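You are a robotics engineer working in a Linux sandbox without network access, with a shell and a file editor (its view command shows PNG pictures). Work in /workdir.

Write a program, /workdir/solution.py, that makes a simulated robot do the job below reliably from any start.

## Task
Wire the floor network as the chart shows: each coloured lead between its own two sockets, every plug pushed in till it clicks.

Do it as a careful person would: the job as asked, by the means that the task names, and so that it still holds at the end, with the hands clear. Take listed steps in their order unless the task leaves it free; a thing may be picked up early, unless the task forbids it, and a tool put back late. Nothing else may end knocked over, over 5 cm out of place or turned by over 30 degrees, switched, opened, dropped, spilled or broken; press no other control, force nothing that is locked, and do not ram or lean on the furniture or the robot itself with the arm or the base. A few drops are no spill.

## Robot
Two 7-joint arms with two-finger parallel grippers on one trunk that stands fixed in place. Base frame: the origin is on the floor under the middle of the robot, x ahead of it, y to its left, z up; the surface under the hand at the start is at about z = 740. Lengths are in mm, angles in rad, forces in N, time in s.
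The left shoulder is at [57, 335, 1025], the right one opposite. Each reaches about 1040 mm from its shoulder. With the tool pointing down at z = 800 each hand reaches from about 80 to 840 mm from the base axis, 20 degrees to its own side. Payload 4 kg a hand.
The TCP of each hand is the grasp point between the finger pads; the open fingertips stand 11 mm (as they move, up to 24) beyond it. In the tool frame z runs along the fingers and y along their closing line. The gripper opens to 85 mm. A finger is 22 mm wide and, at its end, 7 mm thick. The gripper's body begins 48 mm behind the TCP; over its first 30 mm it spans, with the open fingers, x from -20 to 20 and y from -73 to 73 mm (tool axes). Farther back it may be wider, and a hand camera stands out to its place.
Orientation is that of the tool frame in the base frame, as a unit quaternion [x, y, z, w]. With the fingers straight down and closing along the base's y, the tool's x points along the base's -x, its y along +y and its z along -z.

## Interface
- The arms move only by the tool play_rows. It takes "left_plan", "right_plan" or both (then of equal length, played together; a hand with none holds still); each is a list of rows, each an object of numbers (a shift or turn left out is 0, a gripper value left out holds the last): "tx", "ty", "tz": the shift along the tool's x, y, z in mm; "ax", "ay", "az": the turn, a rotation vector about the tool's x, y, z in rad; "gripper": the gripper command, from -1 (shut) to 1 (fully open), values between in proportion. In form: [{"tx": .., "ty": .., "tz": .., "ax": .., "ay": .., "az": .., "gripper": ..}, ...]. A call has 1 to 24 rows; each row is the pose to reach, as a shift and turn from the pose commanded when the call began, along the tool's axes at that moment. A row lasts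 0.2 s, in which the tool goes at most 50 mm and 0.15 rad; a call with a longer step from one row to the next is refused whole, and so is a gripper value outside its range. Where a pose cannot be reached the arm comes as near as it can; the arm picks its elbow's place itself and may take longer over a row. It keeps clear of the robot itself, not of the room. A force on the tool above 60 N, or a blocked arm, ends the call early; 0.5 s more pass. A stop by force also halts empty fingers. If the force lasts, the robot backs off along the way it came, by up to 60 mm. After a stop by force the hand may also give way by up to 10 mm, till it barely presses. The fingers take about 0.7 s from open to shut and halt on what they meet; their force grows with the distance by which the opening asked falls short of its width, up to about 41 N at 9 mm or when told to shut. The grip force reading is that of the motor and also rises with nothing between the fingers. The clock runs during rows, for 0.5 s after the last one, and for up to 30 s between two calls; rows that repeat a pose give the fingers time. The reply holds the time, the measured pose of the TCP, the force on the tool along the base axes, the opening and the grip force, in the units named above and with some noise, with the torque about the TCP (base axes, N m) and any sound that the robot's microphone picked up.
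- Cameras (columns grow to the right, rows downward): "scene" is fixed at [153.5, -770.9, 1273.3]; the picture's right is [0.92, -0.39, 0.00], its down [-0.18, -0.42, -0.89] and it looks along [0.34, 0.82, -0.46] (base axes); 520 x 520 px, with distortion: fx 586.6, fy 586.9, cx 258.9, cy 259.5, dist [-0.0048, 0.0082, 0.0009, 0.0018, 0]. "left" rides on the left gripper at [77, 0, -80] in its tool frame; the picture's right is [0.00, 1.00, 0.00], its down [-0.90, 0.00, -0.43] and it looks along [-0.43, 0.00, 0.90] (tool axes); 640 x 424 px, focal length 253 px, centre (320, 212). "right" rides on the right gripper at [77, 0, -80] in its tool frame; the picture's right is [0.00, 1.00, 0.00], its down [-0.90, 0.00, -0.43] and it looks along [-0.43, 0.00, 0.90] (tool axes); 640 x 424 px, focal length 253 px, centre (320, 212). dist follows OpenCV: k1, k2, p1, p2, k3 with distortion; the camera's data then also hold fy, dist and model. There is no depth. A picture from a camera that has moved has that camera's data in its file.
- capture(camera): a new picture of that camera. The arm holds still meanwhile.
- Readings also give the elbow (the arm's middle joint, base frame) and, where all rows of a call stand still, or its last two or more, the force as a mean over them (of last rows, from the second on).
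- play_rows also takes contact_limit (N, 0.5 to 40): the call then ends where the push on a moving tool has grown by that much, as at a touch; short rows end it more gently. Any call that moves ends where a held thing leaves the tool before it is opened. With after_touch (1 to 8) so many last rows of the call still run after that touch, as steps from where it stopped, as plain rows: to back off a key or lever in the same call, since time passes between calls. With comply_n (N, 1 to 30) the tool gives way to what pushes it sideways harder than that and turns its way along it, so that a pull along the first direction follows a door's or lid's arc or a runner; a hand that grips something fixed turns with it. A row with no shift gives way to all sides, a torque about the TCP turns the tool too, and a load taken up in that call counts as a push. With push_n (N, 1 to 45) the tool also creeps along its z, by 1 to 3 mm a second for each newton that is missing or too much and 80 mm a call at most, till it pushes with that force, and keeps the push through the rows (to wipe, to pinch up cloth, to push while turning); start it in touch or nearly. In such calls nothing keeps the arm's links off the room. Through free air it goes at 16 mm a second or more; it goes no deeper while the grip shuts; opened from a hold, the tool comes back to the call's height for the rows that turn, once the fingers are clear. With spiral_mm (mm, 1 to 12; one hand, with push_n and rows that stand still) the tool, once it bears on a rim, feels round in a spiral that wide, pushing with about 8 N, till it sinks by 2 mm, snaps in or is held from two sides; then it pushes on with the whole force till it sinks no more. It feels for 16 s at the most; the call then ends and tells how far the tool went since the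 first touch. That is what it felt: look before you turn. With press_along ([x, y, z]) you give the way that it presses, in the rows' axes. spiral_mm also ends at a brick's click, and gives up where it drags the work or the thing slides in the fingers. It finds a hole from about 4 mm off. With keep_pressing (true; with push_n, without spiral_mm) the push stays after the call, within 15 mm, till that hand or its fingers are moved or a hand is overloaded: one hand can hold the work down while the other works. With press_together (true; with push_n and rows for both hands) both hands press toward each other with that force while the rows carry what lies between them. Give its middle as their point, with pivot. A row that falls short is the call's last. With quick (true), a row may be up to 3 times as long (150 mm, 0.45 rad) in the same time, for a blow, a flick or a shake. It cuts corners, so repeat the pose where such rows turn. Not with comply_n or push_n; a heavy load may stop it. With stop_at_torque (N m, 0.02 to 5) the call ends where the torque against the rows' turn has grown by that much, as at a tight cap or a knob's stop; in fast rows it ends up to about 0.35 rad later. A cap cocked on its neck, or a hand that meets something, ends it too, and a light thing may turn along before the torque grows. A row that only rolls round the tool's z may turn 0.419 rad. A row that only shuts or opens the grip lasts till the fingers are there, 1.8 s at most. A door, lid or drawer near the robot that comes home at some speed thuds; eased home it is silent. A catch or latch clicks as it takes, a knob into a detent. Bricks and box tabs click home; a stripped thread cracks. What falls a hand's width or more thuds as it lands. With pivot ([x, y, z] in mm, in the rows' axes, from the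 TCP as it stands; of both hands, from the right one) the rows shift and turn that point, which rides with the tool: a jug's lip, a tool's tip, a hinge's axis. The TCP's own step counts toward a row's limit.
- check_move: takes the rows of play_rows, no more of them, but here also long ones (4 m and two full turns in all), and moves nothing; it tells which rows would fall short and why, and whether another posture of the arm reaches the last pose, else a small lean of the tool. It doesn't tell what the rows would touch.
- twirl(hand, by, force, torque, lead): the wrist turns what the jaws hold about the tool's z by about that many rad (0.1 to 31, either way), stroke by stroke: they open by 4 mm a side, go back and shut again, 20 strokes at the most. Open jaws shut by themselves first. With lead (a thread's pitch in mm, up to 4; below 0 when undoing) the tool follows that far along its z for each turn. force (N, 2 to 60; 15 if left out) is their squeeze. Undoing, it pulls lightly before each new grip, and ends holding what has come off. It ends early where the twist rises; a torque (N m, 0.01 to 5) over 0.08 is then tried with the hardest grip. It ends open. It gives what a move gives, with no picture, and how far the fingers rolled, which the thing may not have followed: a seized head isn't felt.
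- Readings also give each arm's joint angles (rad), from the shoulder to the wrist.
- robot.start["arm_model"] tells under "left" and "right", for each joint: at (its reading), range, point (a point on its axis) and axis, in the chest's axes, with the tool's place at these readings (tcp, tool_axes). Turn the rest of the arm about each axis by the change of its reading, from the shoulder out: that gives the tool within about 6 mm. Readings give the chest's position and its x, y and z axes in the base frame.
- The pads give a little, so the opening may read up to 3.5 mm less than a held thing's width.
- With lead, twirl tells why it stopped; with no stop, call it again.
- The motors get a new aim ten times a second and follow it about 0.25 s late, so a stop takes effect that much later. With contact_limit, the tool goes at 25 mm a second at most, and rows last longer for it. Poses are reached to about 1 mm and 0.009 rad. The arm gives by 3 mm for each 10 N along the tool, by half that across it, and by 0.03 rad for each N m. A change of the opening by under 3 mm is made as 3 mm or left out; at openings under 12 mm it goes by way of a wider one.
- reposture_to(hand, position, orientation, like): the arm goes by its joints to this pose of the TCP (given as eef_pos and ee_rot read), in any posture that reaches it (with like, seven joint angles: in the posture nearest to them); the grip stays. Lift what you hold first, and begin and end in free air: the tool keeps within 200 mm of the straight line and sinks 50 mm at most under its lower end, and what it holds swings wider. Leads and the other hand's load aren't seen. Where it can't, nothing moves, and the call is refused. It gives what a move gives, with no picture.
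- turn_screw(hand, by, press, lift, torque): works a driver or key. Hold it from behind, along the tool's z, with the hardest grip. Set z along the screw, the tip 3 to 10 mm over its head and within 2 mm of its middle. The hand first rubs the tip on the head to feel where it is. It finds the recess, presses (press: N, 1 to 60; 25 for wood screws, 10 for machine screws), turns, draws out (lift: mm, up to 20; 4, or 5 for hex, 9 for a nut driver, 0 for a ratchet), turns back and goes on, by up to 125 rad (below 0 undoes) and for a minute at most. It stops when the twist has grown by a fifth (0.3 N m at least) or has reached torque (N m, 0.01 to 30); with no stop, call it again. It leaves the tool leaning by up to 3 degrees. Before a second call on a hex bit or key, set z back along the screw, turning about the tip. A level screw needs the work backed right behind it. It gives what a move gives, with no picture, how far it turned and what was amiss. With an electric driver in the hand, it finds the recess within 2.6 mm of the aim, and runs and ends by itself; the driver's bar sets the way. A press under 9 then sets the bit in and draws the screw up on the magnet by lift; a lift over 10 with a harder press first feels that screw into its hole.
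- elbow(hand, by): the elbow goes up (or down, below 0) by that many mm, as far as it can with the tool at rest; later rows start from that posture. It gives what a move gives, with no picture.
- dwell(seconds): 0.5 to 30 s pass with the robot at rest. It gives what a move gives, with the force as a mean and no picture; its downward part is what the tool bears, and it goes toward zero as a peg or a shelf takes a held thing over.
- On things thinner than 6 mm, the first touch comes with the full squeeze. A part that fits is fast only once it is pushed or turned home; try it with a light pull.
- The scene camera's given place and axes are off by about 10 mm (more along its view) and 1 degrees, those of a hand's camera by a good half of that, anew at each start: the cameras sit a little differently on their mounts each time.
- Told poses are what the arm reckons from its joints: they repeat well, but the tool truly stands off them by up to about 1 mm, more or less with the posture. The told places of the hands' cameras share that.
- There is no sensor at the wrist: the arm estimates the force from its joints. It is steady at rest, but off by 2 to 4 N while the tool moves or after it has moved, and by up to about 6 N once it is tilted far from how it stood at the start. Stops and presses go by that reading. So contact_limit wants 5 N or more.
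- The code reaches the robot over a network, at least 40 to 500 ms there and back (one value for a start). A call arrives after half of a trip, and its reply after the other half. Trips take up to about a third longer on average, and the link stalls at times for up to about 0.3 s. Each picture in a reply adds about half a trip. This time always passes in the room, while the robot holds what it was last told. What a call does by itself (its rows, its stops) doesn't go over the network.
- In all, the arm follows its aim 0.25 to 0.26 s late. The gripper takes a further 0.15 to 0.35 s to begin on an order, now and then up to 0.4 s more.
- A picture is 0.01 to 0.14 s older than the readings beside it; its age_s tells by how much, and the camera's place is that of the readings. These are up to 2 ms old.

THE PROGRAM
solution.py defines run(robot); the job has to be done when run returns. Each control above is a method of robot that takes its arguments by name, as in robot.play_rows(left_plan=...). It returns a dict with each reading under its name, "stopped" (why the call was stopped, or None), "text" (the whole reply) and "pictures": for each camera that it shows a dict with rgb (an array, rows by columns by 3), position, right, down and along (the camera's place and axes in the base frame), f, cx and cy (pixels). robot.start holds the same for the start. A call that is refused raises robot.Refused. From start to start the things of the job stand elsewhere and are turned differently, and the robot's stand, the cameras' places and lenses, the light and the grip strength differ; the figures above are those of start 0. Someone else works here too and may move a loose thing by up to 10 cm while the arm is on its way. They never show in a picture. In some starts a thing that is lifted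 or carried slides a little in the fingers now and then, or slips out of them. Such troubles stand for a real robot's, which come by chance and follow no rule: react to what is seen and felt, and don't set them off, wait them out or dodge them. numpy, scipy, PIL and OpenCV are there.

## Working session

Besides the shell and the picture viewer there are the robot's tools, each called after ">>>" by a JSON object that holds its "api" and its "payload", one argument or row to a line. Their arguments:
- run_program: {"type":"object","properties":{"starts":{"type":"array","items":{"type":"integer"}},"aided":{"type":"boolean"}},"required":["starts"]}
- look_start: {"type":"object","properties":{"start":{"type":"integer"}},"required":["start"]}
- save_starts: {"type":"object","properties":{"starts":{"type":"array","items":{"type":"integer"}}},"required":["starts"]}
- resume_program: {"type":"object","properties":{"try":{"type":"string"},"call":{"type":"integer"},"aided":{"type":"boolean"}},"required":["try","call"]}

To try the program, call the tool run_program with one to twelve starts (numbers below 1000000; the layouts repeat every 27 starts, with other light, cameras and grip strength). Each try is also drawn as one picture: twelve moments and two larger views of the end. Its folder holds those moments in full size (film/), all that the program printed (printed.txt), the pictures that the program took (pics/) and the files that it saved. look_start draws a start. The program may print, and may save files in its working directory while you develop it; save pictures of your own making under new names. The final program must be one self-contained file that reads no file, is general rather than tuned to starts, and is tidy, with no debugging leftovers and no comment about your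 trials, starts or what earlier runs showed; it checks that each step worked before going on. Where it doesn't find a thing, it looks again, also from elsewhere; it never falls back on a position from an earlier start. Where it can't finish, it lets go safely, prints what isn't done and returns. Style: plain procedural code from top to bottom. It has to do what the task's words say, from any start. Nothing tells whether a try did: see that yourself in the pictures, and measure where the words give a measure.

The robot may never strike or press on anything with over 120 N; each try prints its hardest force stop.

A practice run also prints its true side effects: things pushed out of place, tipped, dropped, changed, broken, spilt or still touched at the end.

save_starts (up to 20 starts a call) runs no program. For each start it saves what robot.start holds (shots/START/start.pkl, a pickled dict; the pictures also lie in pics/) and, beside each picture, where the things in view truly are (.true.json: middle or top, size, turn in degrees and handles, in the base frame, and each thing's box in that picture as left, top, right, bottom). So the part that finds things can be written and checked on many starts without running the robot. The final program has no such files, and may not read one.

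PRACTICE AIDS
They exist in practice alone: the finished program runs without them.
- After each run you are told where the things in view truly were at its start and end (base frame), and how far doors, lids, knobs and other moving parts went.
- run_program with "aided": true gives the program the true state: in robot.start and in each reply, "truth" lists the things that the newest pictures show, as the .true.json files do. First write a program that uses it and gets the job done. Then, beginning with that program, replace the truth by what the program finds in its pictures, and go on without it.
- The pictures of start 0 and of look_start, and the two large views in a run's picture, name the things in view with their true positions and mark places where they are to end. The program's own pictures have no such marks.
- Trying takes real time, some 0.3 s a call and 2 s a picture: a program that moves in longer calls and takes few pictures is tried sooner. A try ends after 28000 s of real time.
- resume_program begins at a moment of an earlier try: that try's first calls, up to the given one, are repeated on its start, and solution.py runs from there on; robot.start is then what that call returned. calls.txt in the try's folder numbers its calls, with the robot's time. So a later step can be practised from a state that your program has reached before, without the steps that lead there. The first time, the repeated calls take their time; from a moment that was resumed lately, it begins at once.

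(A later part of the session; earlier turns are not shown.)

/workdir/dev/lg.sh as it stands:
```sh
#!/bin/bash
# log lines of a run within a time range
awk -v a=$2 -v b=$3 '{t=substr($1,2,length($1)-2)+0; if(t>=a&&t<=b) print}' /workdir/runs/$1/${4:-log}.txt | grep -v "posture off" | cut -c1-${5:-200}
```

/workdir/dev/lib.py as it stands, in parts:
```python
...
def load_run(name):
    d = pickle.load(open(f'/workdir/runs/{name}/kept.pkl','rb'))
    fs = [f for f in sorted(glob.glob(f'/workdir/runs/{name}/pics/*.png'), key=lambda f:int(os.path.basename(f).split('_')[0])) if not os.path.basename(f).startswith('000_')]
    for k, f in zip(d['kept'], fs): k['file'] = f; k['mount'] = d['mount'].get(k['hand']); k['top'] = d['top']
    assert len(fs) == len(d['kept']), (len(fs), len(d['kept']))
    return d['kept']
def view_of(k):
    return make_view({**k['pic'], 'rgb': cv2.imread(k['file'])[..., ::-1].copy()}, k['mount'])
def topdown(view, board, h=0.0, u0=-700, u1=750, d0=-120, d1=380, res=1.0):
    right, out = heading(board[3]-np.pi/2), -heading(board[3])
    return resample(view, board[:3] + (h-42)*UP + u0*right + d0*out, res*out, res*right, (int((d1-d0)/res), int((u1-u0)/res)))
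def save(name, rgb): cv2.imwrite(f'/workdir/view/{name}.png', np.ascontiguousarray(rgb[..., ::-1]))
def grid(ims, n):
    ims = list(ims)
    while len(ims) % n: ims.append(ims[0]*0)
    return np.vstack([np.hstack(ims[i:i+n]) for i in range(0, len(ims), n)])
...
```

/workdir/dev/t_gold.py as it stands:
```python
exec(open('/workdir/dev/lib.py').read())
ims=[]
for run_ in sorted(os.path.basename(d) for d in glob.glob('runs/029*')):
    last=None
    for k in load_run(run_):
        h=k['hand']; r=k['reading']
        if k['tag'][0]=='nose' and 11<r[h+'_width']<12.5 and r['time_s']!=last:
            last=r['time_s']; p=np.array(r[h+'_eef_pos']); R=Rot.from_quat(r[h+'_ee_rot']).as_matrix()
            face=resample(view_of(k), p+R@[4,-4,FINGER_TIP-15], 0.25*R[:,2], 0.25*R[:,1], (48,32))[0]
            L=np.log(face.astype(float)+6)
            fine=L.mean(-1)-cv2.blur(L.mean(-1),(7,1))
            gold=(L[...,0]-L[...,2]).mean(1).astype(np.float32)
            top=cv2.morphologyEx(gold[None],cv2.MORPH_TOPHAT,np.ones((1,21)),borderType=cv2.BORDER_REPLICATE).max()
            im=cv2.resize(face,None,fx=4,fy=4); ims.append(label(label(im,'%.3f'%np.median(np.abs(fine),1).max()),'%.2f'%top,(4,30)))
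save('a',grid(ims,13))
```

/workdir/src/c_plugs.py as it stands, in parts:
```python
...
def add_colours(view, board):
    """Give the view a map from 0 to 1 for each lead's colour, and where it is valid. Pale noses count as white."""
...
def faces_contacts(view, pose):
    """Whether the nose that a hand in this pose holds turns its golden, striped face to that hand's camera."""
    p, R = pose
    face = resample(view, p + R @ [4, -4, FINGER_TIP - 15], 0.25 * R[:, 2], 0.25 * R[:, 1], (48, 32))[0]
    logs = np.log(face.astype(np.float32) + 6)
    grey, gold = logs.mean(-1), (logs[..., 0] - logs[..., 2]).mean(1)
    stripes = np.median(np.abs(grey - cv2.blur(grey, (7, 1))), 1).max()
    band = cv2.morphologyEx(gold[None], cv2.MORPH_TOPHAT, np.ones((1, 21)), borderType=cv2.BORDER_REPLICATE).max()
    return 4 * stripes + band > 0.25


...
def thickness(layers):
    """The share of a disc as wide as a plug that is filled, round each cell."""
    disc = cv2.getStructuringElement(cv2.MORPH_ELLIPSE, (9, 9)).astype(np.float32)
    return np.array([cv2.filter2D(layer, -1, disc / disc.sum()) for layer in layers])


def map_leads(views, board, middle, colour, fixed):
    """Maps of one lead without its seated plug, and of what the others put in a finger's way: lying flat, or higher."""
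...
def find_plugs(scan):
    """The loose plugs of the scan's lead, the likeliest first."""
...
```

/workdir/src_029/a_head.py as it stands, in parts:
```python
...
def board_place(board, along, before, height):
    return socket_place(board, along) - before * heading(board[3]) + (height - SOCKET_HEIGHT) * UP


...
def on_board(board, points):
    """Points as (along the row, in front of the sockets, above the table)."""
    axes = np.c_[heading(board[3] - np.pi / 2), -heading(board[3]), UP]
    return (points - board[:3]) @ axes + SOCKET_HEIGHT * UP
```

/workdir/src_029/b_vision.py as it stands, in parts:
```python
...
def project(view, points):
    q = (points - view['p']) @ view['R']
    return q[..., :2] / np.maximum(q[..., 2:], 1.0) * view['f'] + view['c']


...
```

```bash
cd /workdir && for d in runs/030_start*; do echo "## $d"; grep -h "SLIDE\|OUTCOME\|BAD GRASP\|NOT HOME\|DRAW FAILED\|PRESSED AGAIN\|STOPPED\|NONE\|None\|enter [48]\|pop\|thud\|refused\|LAY OUT" $d/log.txt | cut -c1-110 | tr '\n' '|'; echo; done; dev/lg.sh 030_start139 560 1240 log 170 | head -120
```

```text
## runs/030_start139
[45] scan white [-141.0, 41.0, 6.0] 96 fit 0.96 0.96 err None|[45] === white 1 [-141.0, 41.0, 6.0] crowd 0.0 0.0 None|[45] SLIDE ([-101.0, 39.0, 28.0], [-207.0, 114.0, 28.0])|[77] scan white [-238.0, 113.0, 7.0] 99 fit 0.96 0.96 err None|[91] close white [-238.0, 114.0, 7.0] 99 fit 0.98 [0.99, 0.98, 0.6, -0.02, -0.03] err None|[96] grasped w 14.4 tip err None tilt None|[103] standoff w 14.4 tip err None tilt None|[125] scan blue [102.0, 121.0, 7.0] -95 fit 0.95 0.95 err None|[125] scan blue [-410.0, 50.0, 7.0] 54 fit 0.93 0.93 err None|[136] close blue [-410.0, 49.0, 7.0] 53 fit 0.95 [0.95, 0.95, 0.0, -0.0, -0.01] err None|[142] grasped w 14.4 tip err None tilt None|[147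] standoff w 14.4 tip err None tilt None|[170] scan green [-84.0, 182.0, 7.0] 91 fit 0.83 0.83 err None|[182] close green [-86.0, 183.0, 7.0] 91 fit 0.92 [0.93, 0.92, 0.1, -0.01, -0.05] err None|[187] grasped w 14.4 tip err None tilt None|[194] standoff w 14.4 tip err None tilt None|[215] scan red [-482.0, 128.0, 6.0] 77 fit 0.93 0.93 err None|[227] close red [-482.0, 128.0, 7.0] 78 fit 0.94 [0.95, 0.94, 0.3, -0.01, -0.04] err None|[233] grasped w 14.4 tip err None tilt None|[238] standoff w 14.4 tip err None tilt None|[265] scan green [241.0, 123.0, 7.0] -78 fit 0.92 0.92 err None|[278] close green [241.0, 123.0, 7.0] -77 fit 0.92 [0.92, 0.92, 0.5, 0.01, 0.0] err None|[284] grasped w 14.4 tip err None tilt None|[332] standoff w 14.4 tip err None tilt None|[372] scan white [309.0, 15.0, 7.0] -64 fit 0.94 0.94 err None|[372] === white -1 [310.0, 15.0, 7.0] crowd 0.0 0.0 None|[372] SLIDE ([274.0, 33.0, 28.0], [238.0, 88.0, 28.0])|[400] scan white [275.0, 68.0, 7.0] -70 fit 0.97 0.97 err None|[416] close white [274.0, 69.0, 7.0] -69 fit 0.95 [0.96, 0.95, 0.6, -0.04, 0.1] err None|[422] grasped w 14.4 tip err None tilt None|[522] standoff w 14.4 tip err None tilt None|[562] scan red [94.0, 250.0, 7.0] -73 fit 0.87 0.87 err None|[562] SLIDE ([48.0, 265.0, 28.0], [-21.0, 200.0, 28.0])|[591] scan red NONE 95.09|[631] scan red NONE -130.0|[660] scan red NONE 380.0|[674] scan red NONE -380.0|[693] scan blue [90.0, 145.0, 7.0] -59 fit 0.89 0.7 err None|[707] close blue [91.0, 145.0, 7.0] -60 fit 0.74 [0.73, 0.74, 0.1, -0.1, 0.0] err None|[713] grasped w 14.4 tip err None tilt None|[759] standoff w 14.4 tip err None tilt None|[782] scan yellow [317.0, 144.0, 7.0] -68 fit 0.87 0.87 err None|[794] close yellow [318.0, 144.0, 7.0] -68 fit 0.88 [0.88, 0.88, 0.5, -0.01, 0.01] err None|[799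] grasped w 13.7 tip err None tilt None|[837] scan yellow [126.0, 157.0, 7.0] 103 fit 0.89 0.89 err None|[848] close yellow [126.0, 157.0, 7.0] 104 fit 0.92 [0.92, 0.92, 0.4, 0.02, -0.03] err None|[854] grasped w 13.7 tip err None tilt None|[861] standoff w 13.7 tip err None tilt None|[879] enter 4 [-12.4, 0.4, -1.9] F [-4.0, -2.0, -1.0] w 13.7|[900] enter 8 [-2.2, 0.4, -2.8] F [-5.0, -4.0, -1.0] w 13.7|[901] NOT HOME|[906] NOT HOME at all True|[906] LAY OUT [[89.51, 235.0, 50.0, 1.95], [89.51, 235.0, 50.0, 1.95], [89.51, 235.0, 6.5, 1.95]]|[935] scan yellow [109.0, 227.0, 7.0] 95 fit 0.91 0.91 err None|[949] close yellow [109.0, 226.0, 7.0] 95 fit 0.89 [0.89, 0.89, 0.7, -0.01, -0.04] err None|[955] grasped w 13.7 tip err None tilt None|[961] standoff w 13.7 tip err None tilt None|[986] enter 4 [3.9, -0.1, -0.2] F [-7.0, -5.0, -3.0] w 13.7|[1006] enter 8 [3.8, 0.2, -6.2] F [-8.0, 3.0, 4.0] w 13.7|[1008] NOT HOME|[1012] NOT HOME at all True|[1012] LAY OUT [[50.83, 235.0, 50.0, 1.67], [50.83, 235.0, 50.0, 1.67], [50.83, 235.0, 6.5, 1.67]]|[1041] scan yellow [569.0, 51.0, 7.0] -59 fit 0.86 0.86 err None|[1054] close yellow [569.0, 51.0, 7.0] -59 fit 0.84 [0.84, 0.84, -0.1, -0.01, -0.03] err None|[1060] grasped w 13.7 tip err None tilt None|[1066] standoff w 13.7 tip err None tilt None|[1081] enter 4 [-0.8, -0.1, 8.6] F [-11.0, 0.0, 0.0] w 13.7|[1102] enter 8 [-7.4, -0.1, 9.5] F [-9.0, -1.0, -1.0] w 13.7|[1104] NOT HOME|[1108] NOT HOME at all True|[1128] scan yellow [569.0, 51.0, 7.0] -60 fit 0.86 0.86 err None|[1139] close yellow [569.0, 51.0, 7.0] -60 fit 0.83 [0.83, 0.83, -0.1, -0.01, 0.05] err None|[1145] grasped w 13.7 tip err None tilt None|[1151] standoff w 13.7 tip err None tilt None|[1170] enter 4 [-5.2, 0.0, 9.0] F [-16.0, -4.0, 3.0] w 13.7|[1186] enter 8 [-9.3, -0.2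, 8.1] F [-14.0, -3.0, 2.0] w 13.7|[1188] NOT HOME|[1192] NOT HOME at all True|
## runs/030_start147
[64] scan white [-167.0, 47.0, 7.0] 81 fit 0.94 0.94 err None|[64] === white 1 [-167.0, 47.0, 7.0] crowd 0.0 0.0 None|[64] SLIDE ([-127.0, 55.0, 28.0], [-153.0, 85.0, 28.0])|[93] scan white [-193.0, 83.0, 7.0] 87 fit 0.97 0.97 err None|[103] close white [-193.0, 82.0, 6.0] 86 fit 0.93 [0.95, 0.93, 0.4, -0.1, -0.07] err None|[110] grasped w 14.4 tip err None tilt None|[116] standoff w 14.4 tip err None tilt None|[140] scan blue [-285.0, 207.0, 7.0] 103 fit 0.92 0.92 err None|[153] close blue [-285.0, 205.0, 7.0] 103 fit 0.93 [0.94, 0.93, 0.2, 0.01, -0.07] err None|[159] grasped w 14.4 tip err None tilt None|[166] standoff w 14.4 tip err None tilt None|[193] scan green [-198.0, 246.0, 7.0] 105 fit 0.86 0.86 err None|[193] SLIDE ([-160.0, 236.0, 28.0], [-150.0, 197.0, 28.0])|[219] scan green [-190.0, 208.0, 7.0] 99 fit 0.9 0.9 err None|[232] close green [-190.0, 206.0, 7.0] 99 fit 0.92 [0.93, 0.92, 0.2, 0.0, -0.05] err None|[238] grasped w 14.4 tip err None tilt None|[245] standoff w 14.4 tip err None tilt None|[268] scan red [-307.0, 273.0, 7.0] 94 fit 0.92 0.92 err None|[281] close red [-306.0, 271.0, 7.0] 94 fit 0.94 [0.95, 0.94, 0.4, 0.01, -0.05] err None|[288] grasped w 14.4 tip err None tilt None|[294] standoff w 14.4 tip err None tilt None|[323] scan green [216.0, 215.0, 8.0] -94 fit 0.9 0.9 err None|[323] SLIDE ([178.0, 206.0, 28.0], [181.0, 166.0, 28.0])|[351] scan green [218.0, 171.0, 8.0] -85 fit 0.87 0.87 err None|[365] close green [219.0, 171.0, 8.0] -86 fit 0.92 [0.93, 0.92, 1.4, 0.04, -0.06] err None|[371] grasped w 14.4 tip err None tilt None|[420] standoff w 14.4 tip err None tilt None|[456] scan white [336.0, 131.0, 8.0] -100 fit 0.91 0.91 err None|[469] close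 white [335.0, 131.0, 8.0] -100 fit 0.9 [0.92, 0.9, 0.7, -0.04, -0.08] err None|[476] grasped w 14.4 tip err None tilt None|[576] standoff w 14.4 tip err None tilt None|[590] enter 4 [0.5, -6.0, 3.0] F [-0.0, -3.0, 1.0] w 14.4|[610] scan red [157.0, 232.0, 8.0] -90 fit 0.91 0.91 err None|[624] close red [157.0, 232.0, 8.0] -90 fit 0.92 [0.94, 0.92, 0.7, 0.02, 0.03] err None|[631] grasped w 14.4 tip err None tilt None|[682] standoff w 14.4 tip err None tilt None|[706] scan blue [249.0, 161.0, 8.0] -74 fit 0.88 0.88 err None|[721] close blue [249.0, 160.0, 8.0] -74 fit 0.91 [0.93, 0.91, 0.9, 0.02, 0.03] err None|[727] grasped w 14.4 tip err None tilt None|[825] standoff w 14.4 tip err None tilt None|[852] scan yellow [410.0, 40.0, 8.0] -68 fit 0.92 0.92 err None|[864] close yellow [411.0, 40.0, 8.0] -68 fit 0.93 [0.93, 0.93, 0.4, 0.02, -0.0] err None|[870] grasped w 14.4 tip err None tilt None|[907] scan yellow [132.0, 108.0, 8.0] 77 fit 0.91 0.91 err None|[922] close yellow [132.0, 108.0, 8.0] 77 fit 0.92 [0.93, 0.92, 0.6, 0.0, 0.02] err None|[929] grasped w 14.4 tip err None tilt None|[935] standoff w 14.4 tip err None tilt None|[961] scan yellow [566.0, 59.0, 8.0] -70 fit 0.92 0.92 err None|[973] close yellow [566.0, 60.0, 8.0] -70 fit 0.93 [0.93, 0.93, 0.4, -0.0, 0.04] err None|[980] grasped w 14.4 tip err None tilt None|[1078] standoff w 14.4 tip err None tilt None|
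## runs/030_start148
[68] scan white [-204.0, 92.0, 7.0] 91 fit 0.96 0.96 err None|[80] close white [-204.0, 93.0, 7.0] 91 fit 0.96 [0.99, 0.96, 1.3, -0.03, 0.05] err None|[87] grasped w 14.3 tip err None tilt None|[93] standoff w 14.3 tip err None tilt None|[117] scan blue [-430.0, 11.0, 7.0] 81 fit 0.93 0.93 err None|[117] scan blue [75.0, 156.0, 12.0] -121 fit 0.91 0.91 err None|[127] close blue [-430.0, 12.0, 7.0] 81 fit 0.94 [0.95, 0.94, 0.3, -0.01, -0.01] err None|[133] grasped w 14.3 tip err None tilt None|[139] standoff w 14.3 tip err None tilt None|[162] scan green [-238.0, 158.0, 7.0] 81 fit 0.9 0.9 err None|[173] close green [-238.0, 157.0, 7.0] 82 fit 0.93 [0.93, 0.93, 0.2, -0.01, 0.01] err None|[179] grasped w 14.3 tip err None tilt None|[185] standoff w 14.3 tip err None tilt None|[208] scan red [-344.0, 245.0, 7.0] 97 fit 0.93 0.93 err None|[221] close red [-344.0, 244.0, 7.0] 97 fit 0.92 [0.94, 0.92, 1.1, -0.01, -0.02] err None|[227] grasped w 14.3 tip err None tilt None|[233] standoff w 14.3 tip err None tilt None|[261] scan green [240.0, 168.0, 4.0] -96 fit 0.89 0.89 err None|[275] close green [241.0, 168.0, 5.0] -97 fit 0.89 [0.92, 0.89, 1.4, -0.01, -0.0] err None|[281] grasped w 14.3 tip err None tilt None|[330] standoff w 14.8 tip err None tilt None|[357] scan white [328.0, 88.0, 4.0] -89 fit 0.93 0.93 err None|[369] close white [329.0, 89.0, 7.0] -89 fit 0.93 [0.93, 0.93, 1.8, -0.12, -0.02] err None|[375] grasped w 14.3 tip err None tilt None|[474] standoff w 14.3 tip err None tilt None|[485] enter 4 [0.3, -8.8, 2.2] F [-1.0, 0.0, 0.0] w 14.3|[504] scan red [122.0, 252.0, 4.0] -72 fit 0.89 0.89 err None|[516] close red [123.0, 252.0, 5.0] -72 fit 0.89 [0.94, 0.89, 1.8, -0.0, 0.01] err None|[522] grasped w 14.3 tip err None tilt None|[572] standoff w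 14.3 tip err None tilt None|[585] enter 4 [0.5, -9.4, 2.1] F [-2.0, 1.0, -0.0] w 14.3|[606] scan blue [-1.0, 247.0, 12.0] 140 fit 0.83 0.83 err None|[634] close blue [-5.0, 247.0, 7.0] 138 fit 0.89 [] err None|[641] grasped w 13.5 tip err None tilt None|[734] standoff w 14.3 tip err None tilt None|[746] enter 4 [0.3, -7.4, 3.3] F [-2.0, 1.0, 0.0] w 14.3|[770] scan yellow [407.0, 260.0, 4.0] -102 fit 0.88 0.88 err None|[798] close yellow [408.0, 260.0, 5.0] -102 fit 0.9 [0.92, 0.9, 1.4, -0.0, 0.02] err None|[805] grasped w 14.3 tip err None tilt None|[842] scan yellow [129.0, 139.0, 4.0] 83 fit 0.89 0.89 err None|[867] close yellow [129.0, 139.0, 4.0] 83 fit 0.88 [0.9, 0.88, 1.0, -0.02, 0.03] err None|[874] grasped w 14.3 tip err None tilt None|[880] standoff w 14.3 tip err None tilt None|[906] scan yellow [566.0, 60.0, 4.0] -68 fit 0.9 0.9 err None|[922] close yellow [567.0, 61.0, 4.0] -68 fit 0.9 [0.92, 0.9, 1.1, -0.02, -0.01] err None|[928] grasped w 14.3 tip err None tilt None|[1027] standoff w 14.3 tip err None tilt None|[1040] enter 4 [-0.7, -8.4, 2.4] F [-1.0, 1.0, 1.0] w 14.3|
## runs/030_start154
[67] scan white [-191.0, 30.0, 6.0] 85 fit 0.97 0.97 err None|[67] scan white [-36.0, 37.0, 5.0] -60 fit 0.56 0.56 err None|[67] === white 1 [-191.0, 30.0, 6.0] crowd 0.0 0.0 None|[67] SLIDE ([-151.0, 34.0, 28.0], [-189.0, 87.0, 28.0])|[93] scan white [-228.0, 88.0, 7.0] 93 fit 0.96 0.96 err None|[106] close white [-229.0, 89.0, 7.0] 93 fit 0.96 [0.97, 0.96, 0.9, -0.03, 0.06] err None|[112] grasped w 14.5 tip err None tilt None|[117] standoff w 14.5 tip err None tilt None|[139] scan blue [-251.0, 170.0, 7.0] 94 fit 0.91 0.91 err None|[150] close blue [-251.0, 170.0, 7.0] 94 fit 0.94 [0.95, 0.94, 0.6, -0.0, 0.0] err None|[156] grasped w 14.5 tip err None tilt None|[162]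 standoff w 14.5 tip err None tilt None|[183] scan green [-226.0, 223.0, 7.0] 94 fit 0.87 0.87 err None|[194] close green [-227.0, 223.0, 7.0] 94 fit 0.93 [0.94, 0.93, 0.5, -0.01, 0.0] err None|[199] grasped w 14.5 tip err None tilt None|[205] standoff w 14.5 tip err None tilt None|[226] scan red [-366.0, 231.0, 6.0] 86 fit 0.95 0.95 err None|[236] close red [-366.0, 231.0, 7.0] 86 fit 0.95 [0.95, 0.95, 0.3, 0.0, 0.02] err None|[242] grasped w 14.5 tip err None tilt None|[248] standoff w 14.5 tip err None tilt None|[269] scan green [224.0, 187.0, 7.0] -90 fit 0.91 0.91 err None|[282] close green [225.0, 187.0, 7.0] -90 fit 0.91 [0.92, 0.91, 0.6, -0.01, 0.03] err None|[287] grasped w 14.5 tip err None tilt None|[334] standoff w 14.5 tip err None tilt None|[381] scan white [314.0, 62.0, 6.0] -81 fit 0.95 0.95 err None|[399] close white [310.0, 63.0, 7.0] -80 fit 0.93 [0.94, 0.93, 0.5, -0.05, 0.1] err None|[404] grasped w 14.5 tip err None tilt None|[497] standoff w 14.5 tip err None tilt None|[519] scan red [116.0, 275.0, 7.0] -87 fit 0.88 0.88 err None|[530] close red [117.0, 275.0, 7.0] -87 fit 0.94 [0.95, 0.94, 0.5, 0.01, 0.07] err None|[535] grasped w 14.5 tip err None tilt None|[582] standoff w 14.5 tip err None tilt None|[630] scan blue [211.0, 184.0, 6.0] -63 fit 0.85 0.85 err None|[647] close blue [210.0, 183.0, 7.0] -63 fit 0.92 [0.93, 0.92, 0.7, 0.0, -0.01] err None|[653] grasped w 14.5 tip err None tilt None|[744] standoff w 14.5 tip err None tilt None|[782] scan yellow [510.0, 67.0, 6.0] -107 fit 0.91 0.91 err None|[793] close yellow [511.0, 70.0, 6.0] -107 fit 0.9 [0.94, 0.9, 1.6, 0.0, -0.05] err None|[798] grasped w 14.5 tip err None tilt None|[833] scan yellow [147.0, 53.0, 7.0] 64 fit 0.92 0.92 err None|[842] close yellow [146.0, 53.0, 6.0] 64 fit 0.93 [0.94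, 0.93, 0.1, 0.03, 0.09] err None|[847] grasped w 14.5 tip err None tilt None|[852] standoff w 14.5 tip err None tilt None|[879] scan yellow [570.0, 62.0, 6.0] -72 fit 0.92 0.92 err None|[879] SLIDE ([531.0, 75.0, 28.0], [505.0, 105.0, 28.0])|[906] scan yellow [543.0, 91.0, 6.0] -69 fit 0.9 0.9 err None|[920] close yellow [544.0, 93.0, 6.0] -70 fit 0.88 [0.94, 0.88, 1.8, -0.01, -0.04] err None|[925] grasped w 14.5 tip err None tilt None|[1019] standoff w 14.5 tip err None tilt None|
## runs/030_start159
[59] scan white [-177.0, 93.0, 7.0] 120 fit 0.92 0.92 err None|[59] SLIDE ([-142.0, 74.0, 28.0], [-77.0, 74.0, 28.0])|[87] scan white [-113.0, 93.0, 7.0] 120 fit 0.93 0.93 err None|[102] close white [-115.0, 95.0, 7.0] 120 fit 0.93 [0.96, 0.93, 1.5, -0.02, 0.03] err None|[109] grasped w 14.9 tip err None tilt None|[116] standoff w 14.9 tip err None tilt None|[139] scan blue [-311.0, 33.0, 7.0] 92 fit 0.93 0.93 err None|[139] === blue 1 [-311.0, 33.0, 7.0] crowd 2.16 0.0 None|[139] SLIDE ([-271.0, 31.0, 28.0], [-302.0, 89.0, 28.0])|[166] scan blue [-342.0, 90.0, 7.0] 92 fit 0.93 0.93 err None|[178] close blue [-343.0, 91.0, 7.0] 93 fit 0.92 [0.93, 0.92, 0.5, -0.01, -0.03] err None|[184] grasped w 14.3 tip err None tilt None|[191] standoff w 14.9 tip err None tilt None|[214] scan green [-235.0, 164.0, 7.0] 79 fit 0.89 0.89 err None|[223] close green [-236.0, 164.0, 7.0] 79 fit 0.92 [0.92, 0.92, 0.3, -0.07, 0.05] err None|[229] grasped w 14.3 tip err None tilt None|[235] standoff w 14.3 tip err None tilt None|[259] scan red [-448.0, 136.0, 6.0] 87 fit 0.9 0.9 err None|[259] scan red [83.0, 127.0, 7.0] -82 fit 0.89 0.89 err None|[272] close red [-449.0, 137.0, 7.0] 88 fit 0.92 [0.93, 0.92, 0.7, -0.06, -0.01] err None|[278] grasped w 14.3 tip err None tilt None|[284] standoff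 w 14.3 tip err None tilt None|[311] scan green [214.0, 228.0, 7.0] -96 fit 0.9 0.9 err None|[337] close green [214.0, 228.0, 7.0] -96 fit 0.89 [0.92, 0.89, 1.3, 0.02, 0.0] err None|[343] grasped w 14.3 tip err None tilt None|[392] standoff w 14.3 tip err None tilt None|[437] scan white [340.0, 50.0, 7.0] -82 fit 0.92 0.92 err None|[437] === white -1 [340.0, 51.0, 7.0] crowd 0.0 0.0 None|[437] SLIDE ([301.0, 58.0, 28.0], [270.0, 83.0, 28.0])|[468] scan white [309.0, 74.0, 7.0] -80 fit 0.92 0.92 err None|[483] close white [309.0, 76.0, 7.0] -79 fit 0.89 [0.93, 0.89, 1.7, -0.02, 0.01] err None|[489] grasped w 14.3 tip err None tilt None|[588] standoff w 14.3 tip err None tilt None|[615] scan red [96.0, 187.0, 7.0] -77 fit 0.85 0.63 err None|[624] reposture refused right [410.0, -250.0, 950.0] [-0.938, 0.381, -1.571, 2.191, -2.369, -0.834, -1.085]|[636] scan red NONE 380.0|[655] scan red [96.0, 188.0, 7.0] -76 fit 0.93 0.55 err None|[670] scan red NONE -380.0|[684] close red [96.0, 187.0, 7.0] -77 fit 0.9 [0.93, 0.9, 2.2, -0.02, -0.06] err None|[690] BAD GRASP 15.7|[708] scan red [97.0, 189.0, 7.0] -81 fit 0.85 0.85 err None|[708] SLIDE ([57.0, 196.0, 28.0], [32.0, 165.0, 28.0])|[732] scan red [87.0, 195.0, 7.0] -82 fit 0.84 0.84 err None|[732] SLIDE ([47.0, 194.0, 28.0], [23.0, 163.0, 28.0])|[756] scan red [72.0, 184.0, 7.0] -75 fit 0.84 0.84 err None|[768] close red [73.0, 185.0, 7.0] -75 fit 0.88 [0.9, 0.88, 1.8, 0.04, -0.01] err None|[774] grasped w 14.3 tip err None tilt None|[822] standoff w 14.3 tip err None tilt None|[872] scan blue [230.0, 110.0, 7.0] -63 fit 0.89 0.89 err None|[884] close blue [231.0, 111.0, 7.0] -63 fit 0.89 [0.93, 0.89, 1.3, 0.04, 0.12] err None|[890] grasped w 14.3 tip err None tilt None|[989] standoff w 14.3 tip err None tilt None|[1026] scan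 yellow [389.0, 108.0, 7.0] -76 fit 0.91 0.91 err None|[1038] close yellow [390.0, 108.0, 7.0] -77 fit 0.9 [0.93, 0.9, 1.1, 0.02, 0.01] err None|[1044] grasped w 14.3 tip err None tilt None|[1081] scan yellow [129.0, 217.0, 7.0] 96 fit 0.93 0.93 err None|[1097] close yellow [128.0, 217.0, 7.0] 96 fit 0.92 [0.93, 0.92, 0.5, -0.01, -0.0] err None|[1103] grasped w 14.3 tip err None tilt None|[1109] standoff w 14.3 tip err None tilt None|[1135] scan yellow [565.0, 60.0, 7.0] -67 fit 0.92 0.92 err None|[1135] SLIDE ([528.0, 76.0, 28.0], [504.0, 108.0, 28.0])|[1162] scan yellow [539.0, 92.0, 7.0] -67 fit 0.91 0.91 err None|[1176] close yellow [540.0, 93.0, 7.0] -67 fit 0.9 [0.92, 0.9, 1.1, 0.01, -0.01] err None|[1182] grasped w 14.3 tip err None tilt None|[1286] standoff w 14.3 tip err None tilt None|
## runs/030_start160
[46] scan white [-145.0, 83.0, 7.0] 67 fit 0.95 0.95 err None|[46] scan white [-198.0, 44.0, 18.0] 49 fit 0.81 0.81 err None|[61] close white [-145.0, 83.0, 7.0] 66 fit 0.95 [0.98, 0.95, 1.2, -0.03, -0.02] err None|[67] grasped w 14.5 tip err None tilt None|[73] standoff w 14.5 tip err None tilt None|[95] scan blue [-192.0, 32.0, 7.0] 80 fit 0.9 0.9 err None|[95] === blue 1 [-192.0, 32.0, 7.0] crowd 0.0 0.11 None|[95] SLIDE ([-65.0, 57.0, 28.0], [-51.0, 95.0, 28.0])|[121] scan blue [-179.0, 47.0, 7.0] 72 fit 0.92 0.92 err None|[121] === blue 1 [-179.0, 47.0, 7.0] crowd 0.0 0.46 None|[121] SLIDE ([-132.0, 63.0, 28.0], [-124.0, 102.0, 28.0])|[159] scan blue [-181.0, 88.0, 7.0] 87 fit 0.92 0.92 err None|[170] close blue [-182.0, 87.0, 7.0] 88 fit 0.91 [0.95, 0.91, 1.2, 0.0, -0.04] err None|[176] grasped w 14.5 tip err None tilt None|[182] standoff w 14.8 tip err None tilt None|[204] scan green [-130.0, 180.0, 7.0] 74 fit 0.86 0.86 err None|[204] SLIDE ([-92.0, 192.0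, 28.0], [-54.0, 203.0, 28.0])|[229] scan green [-93.0, 192.0, 7.0] 75 fit 0.88 0.88 err None|[240] close green [-94.0, 191.0, 7.0] 75 fit 0.92 [0.93, 0.92, 0.7, -0.02, -0.01] err None|[246] grasped w 14.5 tip err None tilt None|[252] standoff w 14.5 tip err None tilt None|[274] scan red [-386.0, 179.0, 7.0] 81 fit 0.93 0.93 err None|[285] close red [-386.0, 178.0, 6.0] 81 fit 0.93 [0.92, 0.93, -0.2, -0.03, 0.0] err None|[291] grasped w 14.5 tip err None tilt None|[297] standoff w 14.8 tip err None tilt None|[322] scan green [215.0, 200.0, 7.0] -89 fit 0.91 0.91 err None|[334] close green [215.0, 199.0, 7.0] -88 fit 0.9 [0.9, 0.9, 0.3, -0.02, 0.01] err None|[340] grasped w 14.5 tip err None tilt None|[385] standoff w 14.5 tip err None tilt None|[408] scan white [321.0, 84.0, 7.0] -79 fit 0.95 0.95 err None|[419] close white [322.0, 84.0, 7.0] -79 fit 0.82 [0.87, 0.82, 1.8, -0.08, 0.05] err None|[425] grasped w 14.5 tip err None tilt None|[527] standoff w 14.5 tip err None tilt None|[549] scan red [143.0, 260.0, 7.0] -91 fit 0.91 0.91 err None|[560] close red [143.0, 260.0, 7.0] -91 fit 0.93 [0.94, 0.93, 0.6, 0.0, 0.03] err None|[566] grasped w 14.5 tip err None tilt None|[618] standoff w 14.5 tip err None tilt None|[640] scan blue [305.0, 117.0, 7.0] -87 fit 0.9 0.9 err None|[652] close blue [305.0, 117.0, 7.0] -88 fit 0.91 [0.93, 0.91, 1.2, 0.01, -0.02] err None|[658] grasped w 14.5 tip err None tilt None|[760] standoff w 14.5 tip err None tilt None|[795] scan yellow [268.0, 55.0, 7.0] -63 fit 0.86 0.86 err None|[806] close yellow [268.0, 55.0, 7.0] -64 fit 0.9 [0.9, 0.9, 0.4, -0.01, 0.0] err None|[812] grasped w 14.5 tip err None tilt None|[852] scan yellow [129.0, 114.0, 7.0] 78 fit 0.92 0.92 err None|[867] close yellow [130.0, 114.0, 7.0] 78 fit 0.89 [0.91, 0.89, 0.9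, -0.01, 0.01] err None|[873] grasped w 14.5 tip err None tilt None|[878] standoff w 14.5 tip err None tilt None|[903] scan yellow [564.0, 54.0, 7.0] -68 fit 0.89 0.89 err None|[916] close yellow [565.0, 54.0, 7.0] -69 fit 0.91 [0.92, 0.91, 0.5, -0.02, -0.04] err None|[922] grasped w 14.5 tip err None tilt None|[1027] standoff w 14.5 tip err None tilt None|
[562] scan red [94.0, 250.0, 7.0] -73 fit 0.87 0.87 err None
[562] === red -1 [95.0, 250.0, 7.0] crowd 54.77 169.89 ['right', 0.5, False, 0.3, 0.15]
[562] SLIDE ([48.0, 265.0, 28.0], [-21.0, 200.0, 28.0])
[576] touched at -0.95
[591] scan red NONE 95.09
[631] scan red NONE -130.0
[660] scan red NONE 380.0
[674] scan red NONE -380.0
[693] scan blue [90.0, 145.0, 7.0] -59 fit 0.89 0.7 err None
[693] === blue -1 [91.0, 145.0, 7.0] crowd 0.0 0.4 ['right', 0.5, True, 0.16, 0.25]
[707] close blue [91.0, 145.0, 7.0] -60 fit 0.74 [0.73, 0.74, 0.1, -0.1, 0.0] err None
[711] short by 0.84 flanked False gold 0.22
[713] grasped w 14.4 tip err None tilt None
[716] TURN meeting right (array([470.,   0., 885.]), 1.2, 0.2)
[735] TURN nose 7.9 [0.1, 1.7, 1.2] [-1.2, -0.3, 2.3] [-0.7, 0.0, 14.7]
[739] TURNED 14.4 [0.8, 1.3, 0.6] [-1.7, -1.1, 0.5] [0.2, 0.4, -0.4]
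[759] standoff w 14.4 tip err None tilt None
[764] enter 0 [0.2, -7.3, -0.9] F [-8.0, -5.0, 1.0] w 14.4
[766] HEARD snap
[766] press 26 [0. 0.] [-0.0, -13.7, -1.4] F [-25.0, -11.0, 6.0] w 14.4
[768] eased [-0.0, -13.8, -1.1] F [-3.0, -2.0, 0.0] w 14.4
[782] scan yellow [317.0, 144.0, 7.0] -68 fit 0.87 0.87 err None
[782] === yellow -1 [319.0, 144.0, 7.0] crowd 0.0 0.01 ['right', 0.5, True, 0.19, 0.25]
[794] close yellow [318.0, 144.0, 7.0] -68 fit 0.88 [0.88, 0.88, 0.5, -0.01, 0.01] err None
[798] short by 0.72 flanked False gold -0.01
[799] grasped w 13.7 tip err None tilt None
[837] scan yellow [126.0, 157.0, 7.0] 103 fit 0.89 0.89 err None
[837] === yellow 1 [128.0, 157.0, 7.0] crowd 0.0 0.27 ['right', 0.9, True, 0.22, 0.25]
[848] close yellow [126.0, 157.0, 7.0] 104 fit 0.92 [0.92, 0.92, 0.4, 0.02, -0.03] err None
[853] short by 0.67 flanked False gold -0.02
[854] grasped w 13.7 tip err None tilt None
[861] standoff w 13.7 tip err None tilt None
[865] enter 0 [-0.8, 0.4, -0.6] F [-11.0, -5.0, 4.0] w 13.7
[879] enter 4 [-12.4, 0.4, -1.9] F [-4.0, -2.0, -1.0] w 13.7
[900] enter 8 [-2.2, 0.4, -2.8] F [-5.0, -4.0, -1.0] w 13.7
[901] NOT HOME
[906] NOT HOME at all True
[906] LAY OUT [[89.51, 235.0, 50.0, 1.95], [89.51, 235.0, 50.0, 1.95], [89.51, 235.0, 6.5, 1.95]]
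[935] scan yellow [109.0, 227.0, 7.0] 95 fit 0.91 0.91 err None
[935] === yellow 1 [111.0, 227.0, 7.0] crowd 0.0 0.23 ['right', 0.7, True, 0.22, 0.25]
[949] close yellow [109.0, 226.0, 7.0] 95 fit 0.89 [0.89, 0.89, 0.7, -0.01, -0.04] err None
[953] short by 0.25 flanked False gold -0.01
[955] grasped w 13.7 tip err None tilt None
[961] standoff w 13.7 tip err None tilt None
[966] enter 0 [-0.9, 0.0, -0.6] F [-11.0, -5.0, 4.0] w 13.7
[986] enter 4 [3.9, -0.1, -0.2] F [-7.0, -5.0, -3.0] w 13.7
[1006] enter 8 [3.8, 0.2, -6.2] F [-8.0, 3.0, 4.0] w 13.7
[1008] NOT HOME
[1012] NOT HOME at all True
[1012] LAY OUT [[50.83, 235.0, 50.0, 1.67], [50.83, 235.0, 50.0, 1.67], [50.83, 235.0, 6.5, 1.67]]
[1041] scan yellow [569.0, 51.0, 7.0] -59 fit 0.86 0.86 err None
[1041] === yellow -1 [570.0, 51.0, 6.0] crowd 0.63 0.0 ['right', 0.5, True, 0.1, 0.25]
[1054] close yellow [569.0, 51.0, 7.0] -59 fit 0.84 [0.84, 0.84, -0.1, -0.01, -0.03] err None
[1058] short by 0.85 flanked False gold -0.02
[1060] grasped w 13.7 tip err None tilt None
[1066] standoff w 13.7 tip err None tilt None
[1070] enter 0 [-0.1, -0.1, -0.6] F [-12.0, -4.0, 4.0] w 13.7
[1081] enter 4 [-0.8, -0.1, 8.6] F [-11.0, 0.0, 0.0] w 13.7
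[1102] enter 8 [-7.4, -0.1, 9.5] F [-9.0, -1.0, -1.0] w 13.7
[1104] NOT HOME
[1108] NOT HOME at all True
[1128] scan yellow [569.0, 51.0, 7.0] -60 fit 0.86 0.86 err None
[1128] === yellow -1 [570.0, 51.0, 6.0] crowd 0.76 0.0 ['right', 0.5, True, 0.1, 0.25]
[1139] close yellow [569.0, 51.0, 7.0] -60 fit 0.83 [0.83, 0.83, -0.1, -0.01, 0.05] err None
[1143] short by 0.88 flanked False gold -0.0
[1145] grasped w 13.7 tip err None tilt None
[1151] standoff w 13.7 tip err None tilt None
[1155] enter 0 [0.2, -0.2, -0.9] F [-12.0, -4.0, 5.0] w 13.7
[1170] enter 4 [-5.2, 0.0, 9.0] F [-16.0, -4.0, 3.0] w 13.7
[1186] enter 8 [-9.3, -0.2, 8.1] F [-14.0, -3.0, 2.0] w 13.7
[1188] NOT HOME
[1192] NOT HOME at all True
[1235] seat [1.0, 1.0, 1.0, 1.0, 1.0, 1.0, 1.0]
```

View /workdir/runs/030_start139/film.png

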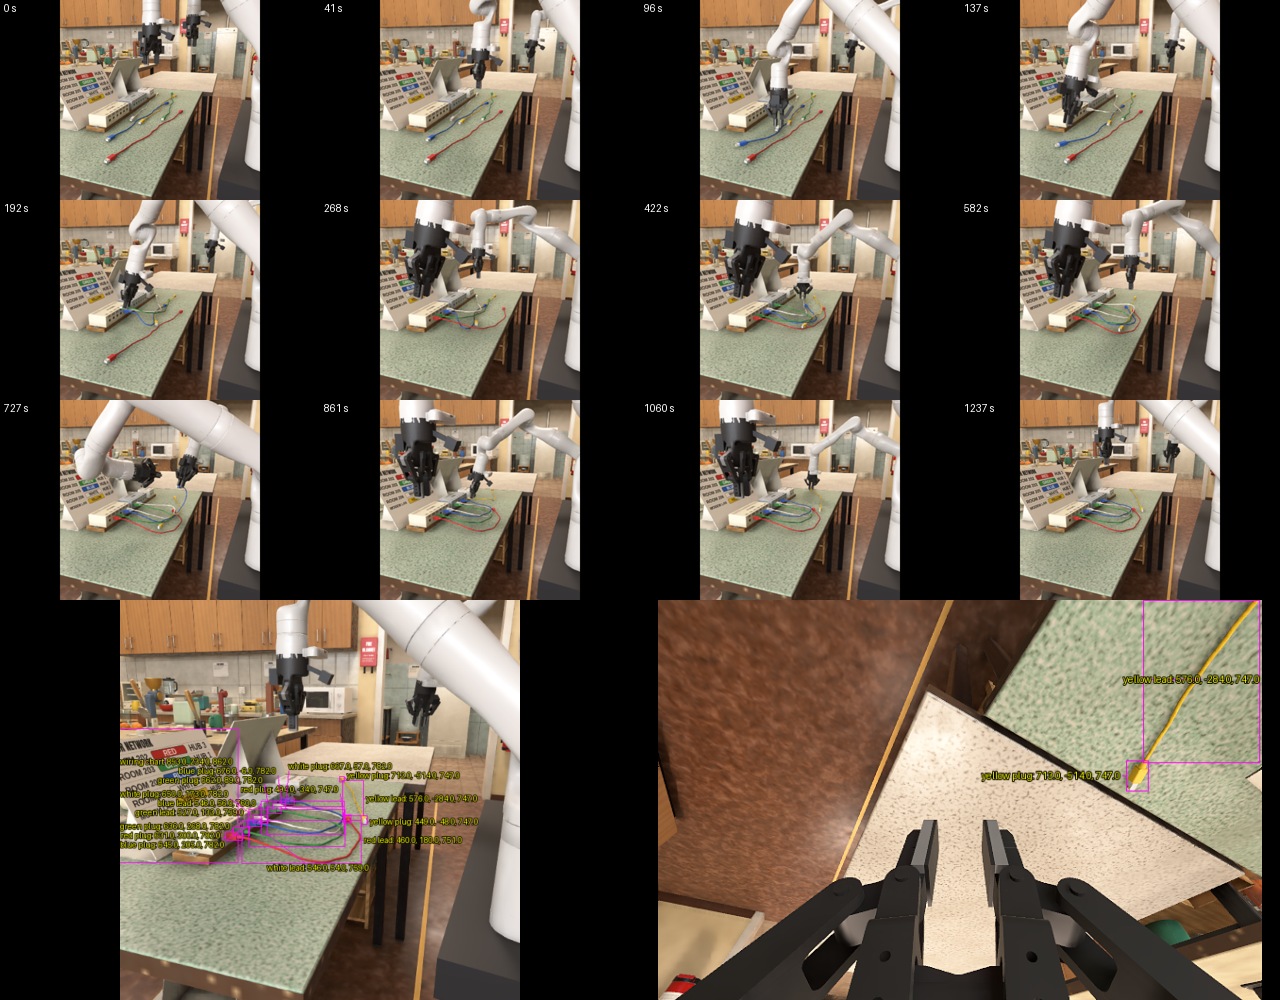

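```bash
cd /workdir && cat > /tmp/t.py <<'EOF'
exec(open('/workdir/dev/lib.py').read())
ims=[]
for run_,t0,t1,at in (('030_start139',578,592,(494,-34,747)),('030_start159',600,616,None)):
    for k in load_run(run_):
        if t0<=k['reading']['time_s']<=t1 and k['tag'][0]=='scan':
            v=view_of(k); p=np.array(at,float) if at else board_place(k['board']['left'],96,187,7)
            c=project(v,p).round().astype(int); im=np.pad(v['rgb'],((100,100),(100,100),(0,0)))[c[1]+50:c[1]+150,c[0]+30:c[0]+140]
            ims.append(cv2.resize(im,None,fx=3,fy=3,interpolation=cv2.INTER_CUBIC))
save('a',grid(ims,4))
EOF
python /tmp/t.py; sed -i "s/runs\/029\*/runs\/030*/" dev/t_gold.py; sed -i "s/save('a'/save('b'/" dev/t_gold.py; python dev/t_gold.py; grep -h "TURN contacts" runs/030*/log.txt | awk '{printf "%s %s; ", $1,$4}'
```

```text
[450] False; [492] True; [506] False; [546] True; [755] False; [795] True; [1008] False; [1048] True; [404] False; [450] True; [669] True; [958] False; [1002] True; [430] False; [468] True; [677] False; [715] True; [954] False; [995] True; [518] False; [563] True; [916] False; [962] False; [1210] False; [1255] True; [454] False; [497] True; [687] False; [729] True; [952] False; [995] True; 
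```

View /workdir/view/a.png

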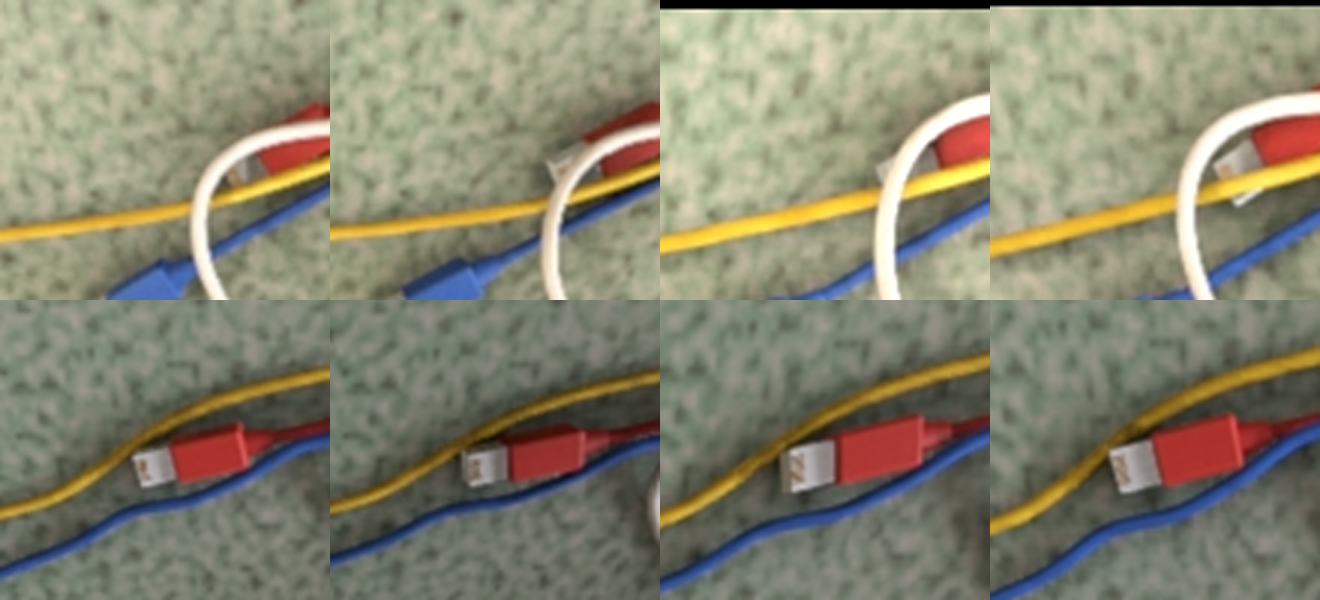

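View /workdir/view/b.png

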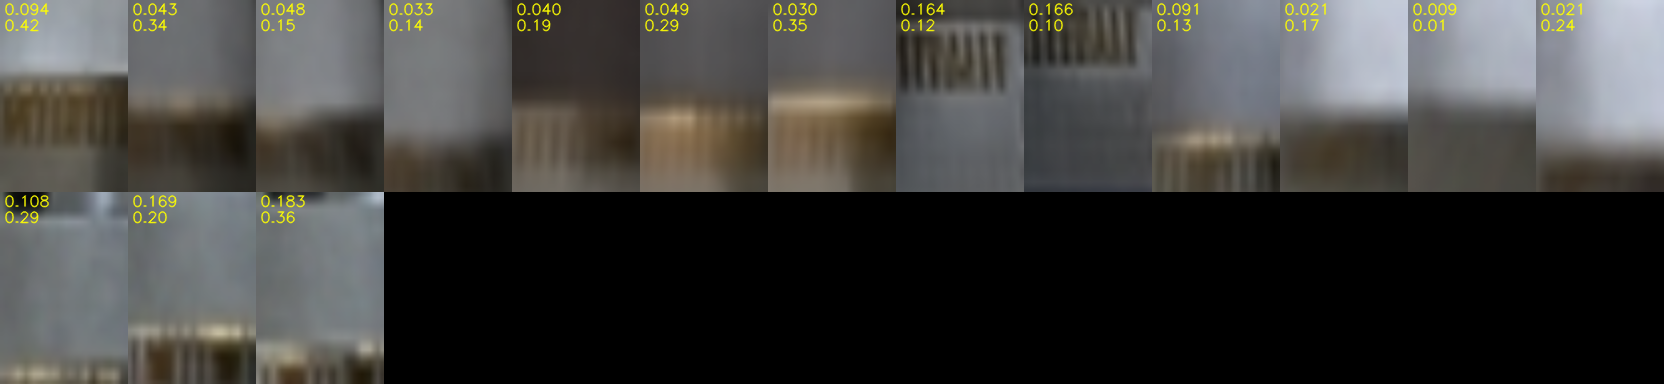

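```bash
cd /workdir && sed -i "s/0.25 \* R\[:, 1\], (48, 32))/0.25 * R[:, 1], (64, 32))/" src/c_plugs.py && sed -i "s/(48,32)/(64,32)/; s/glob.glob('runs\/030\*')/glob.glob('runs\/030*')+glob.glob('runs\/029*')/; s/fx=4,fy=4/fx=2.5,fy=2.5/; s/grid(ims,13)/grid(ims,16)/" dev/t_gold.py && python dev/t_gold.py; cat > /tmp/t.py <<'EOF'
exec(open('/workdir/dev/lib.py').read())
ks=[k for k in load_run('030_start139') if 578<=k['reading']['time_s']<=592 and k['tag'][0]=='scan']
board=ks[0]['board'][ks[0]['hand']]
views=[add_colours(view_of(k),board) for k in ks]
scan=map_leads(views,board,ks[0]['tag'][2],'red',['ROOM 202'])
th=thickness(scan['own']); print(th.max((1,2)))
_h=has_cable
def has_cable(scan,at,yaw):
    r=_h(scan,at,yaw); print('cable',on_board(board,at),round(np.degrees(yaw-board[3])),r); return r
_s=settle_plug
def settle_plug(*a):
    r=_s(*a); print('fit',r['fit']); return r
print(find_plugs(scan))
a=topdown(views[2],board,7,-250,350,-20,320,0.6)[0]
b=cv2.resize((np.dstack([scan['own'][1],scan['flat'],scan['high']])*255).astype(np.uint8),(a.shape[1],int(a.shape[1]*290/440)))
save('a',np.vstack([a,b[130:]]))
EOF
python /tmp/t.py
```

```text
[0.58 0.55 0.59 0.65 0.78 0.75 0.66 0.57 0.72 0.69 0.7  0.6  0.41 0.39 0.39 0.35 0.35 0.33 0.32 0.32]
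cable [ 36.87 198.37  19.  ] 92 0.0
cable [ 36.87 198.37  19.  ] 272 0.0
cable [-234.27  135.09   37.  ] 2 0.60693777
fit 0.1493524098407969
cable [-248.62  129.96   22.49] -5 0.0
cable [-234.27  135.09   37.  ] 182 1.0
fit 0.10273753658368212
cable [-248.93  132.07   23.47] 206 0.0
cable [-234.35  158.32   37.  ] 12 5.305872e-06
cable [-234.35  158.32   37.  ] 192 1.0
fit 0.19406901827726486
cable [-245.45  165.38   31.7 ] 223 0.0
cable [-234.27   79.63   46.  ] 2 1.0
fit 0.14830276871725734
cable [-243.87   71.77   35.61] 32 1.0
cable [-234.27   79.63   46.  ] 182 7.139496e-05
cable [-234.27  104.06   41.5 ] 2 1.0
fit 0.15844291879792582
cable [-244.36   97.72   30.68] 25 1.0
cable [-234.27  104.06   41.5 ] 182 0.860397
fit 0.1150488162044957
cable [-246.09  100.33   31.23] 207 0.0
cable [-234.38  172.01   37.  ] -8 0.0
cable [-234.38  172.01   37.  ] 172 1.0
fit 0.30672323486295305
cable [-250.57  179.01   25.78] 169 0.06350598
[]
```

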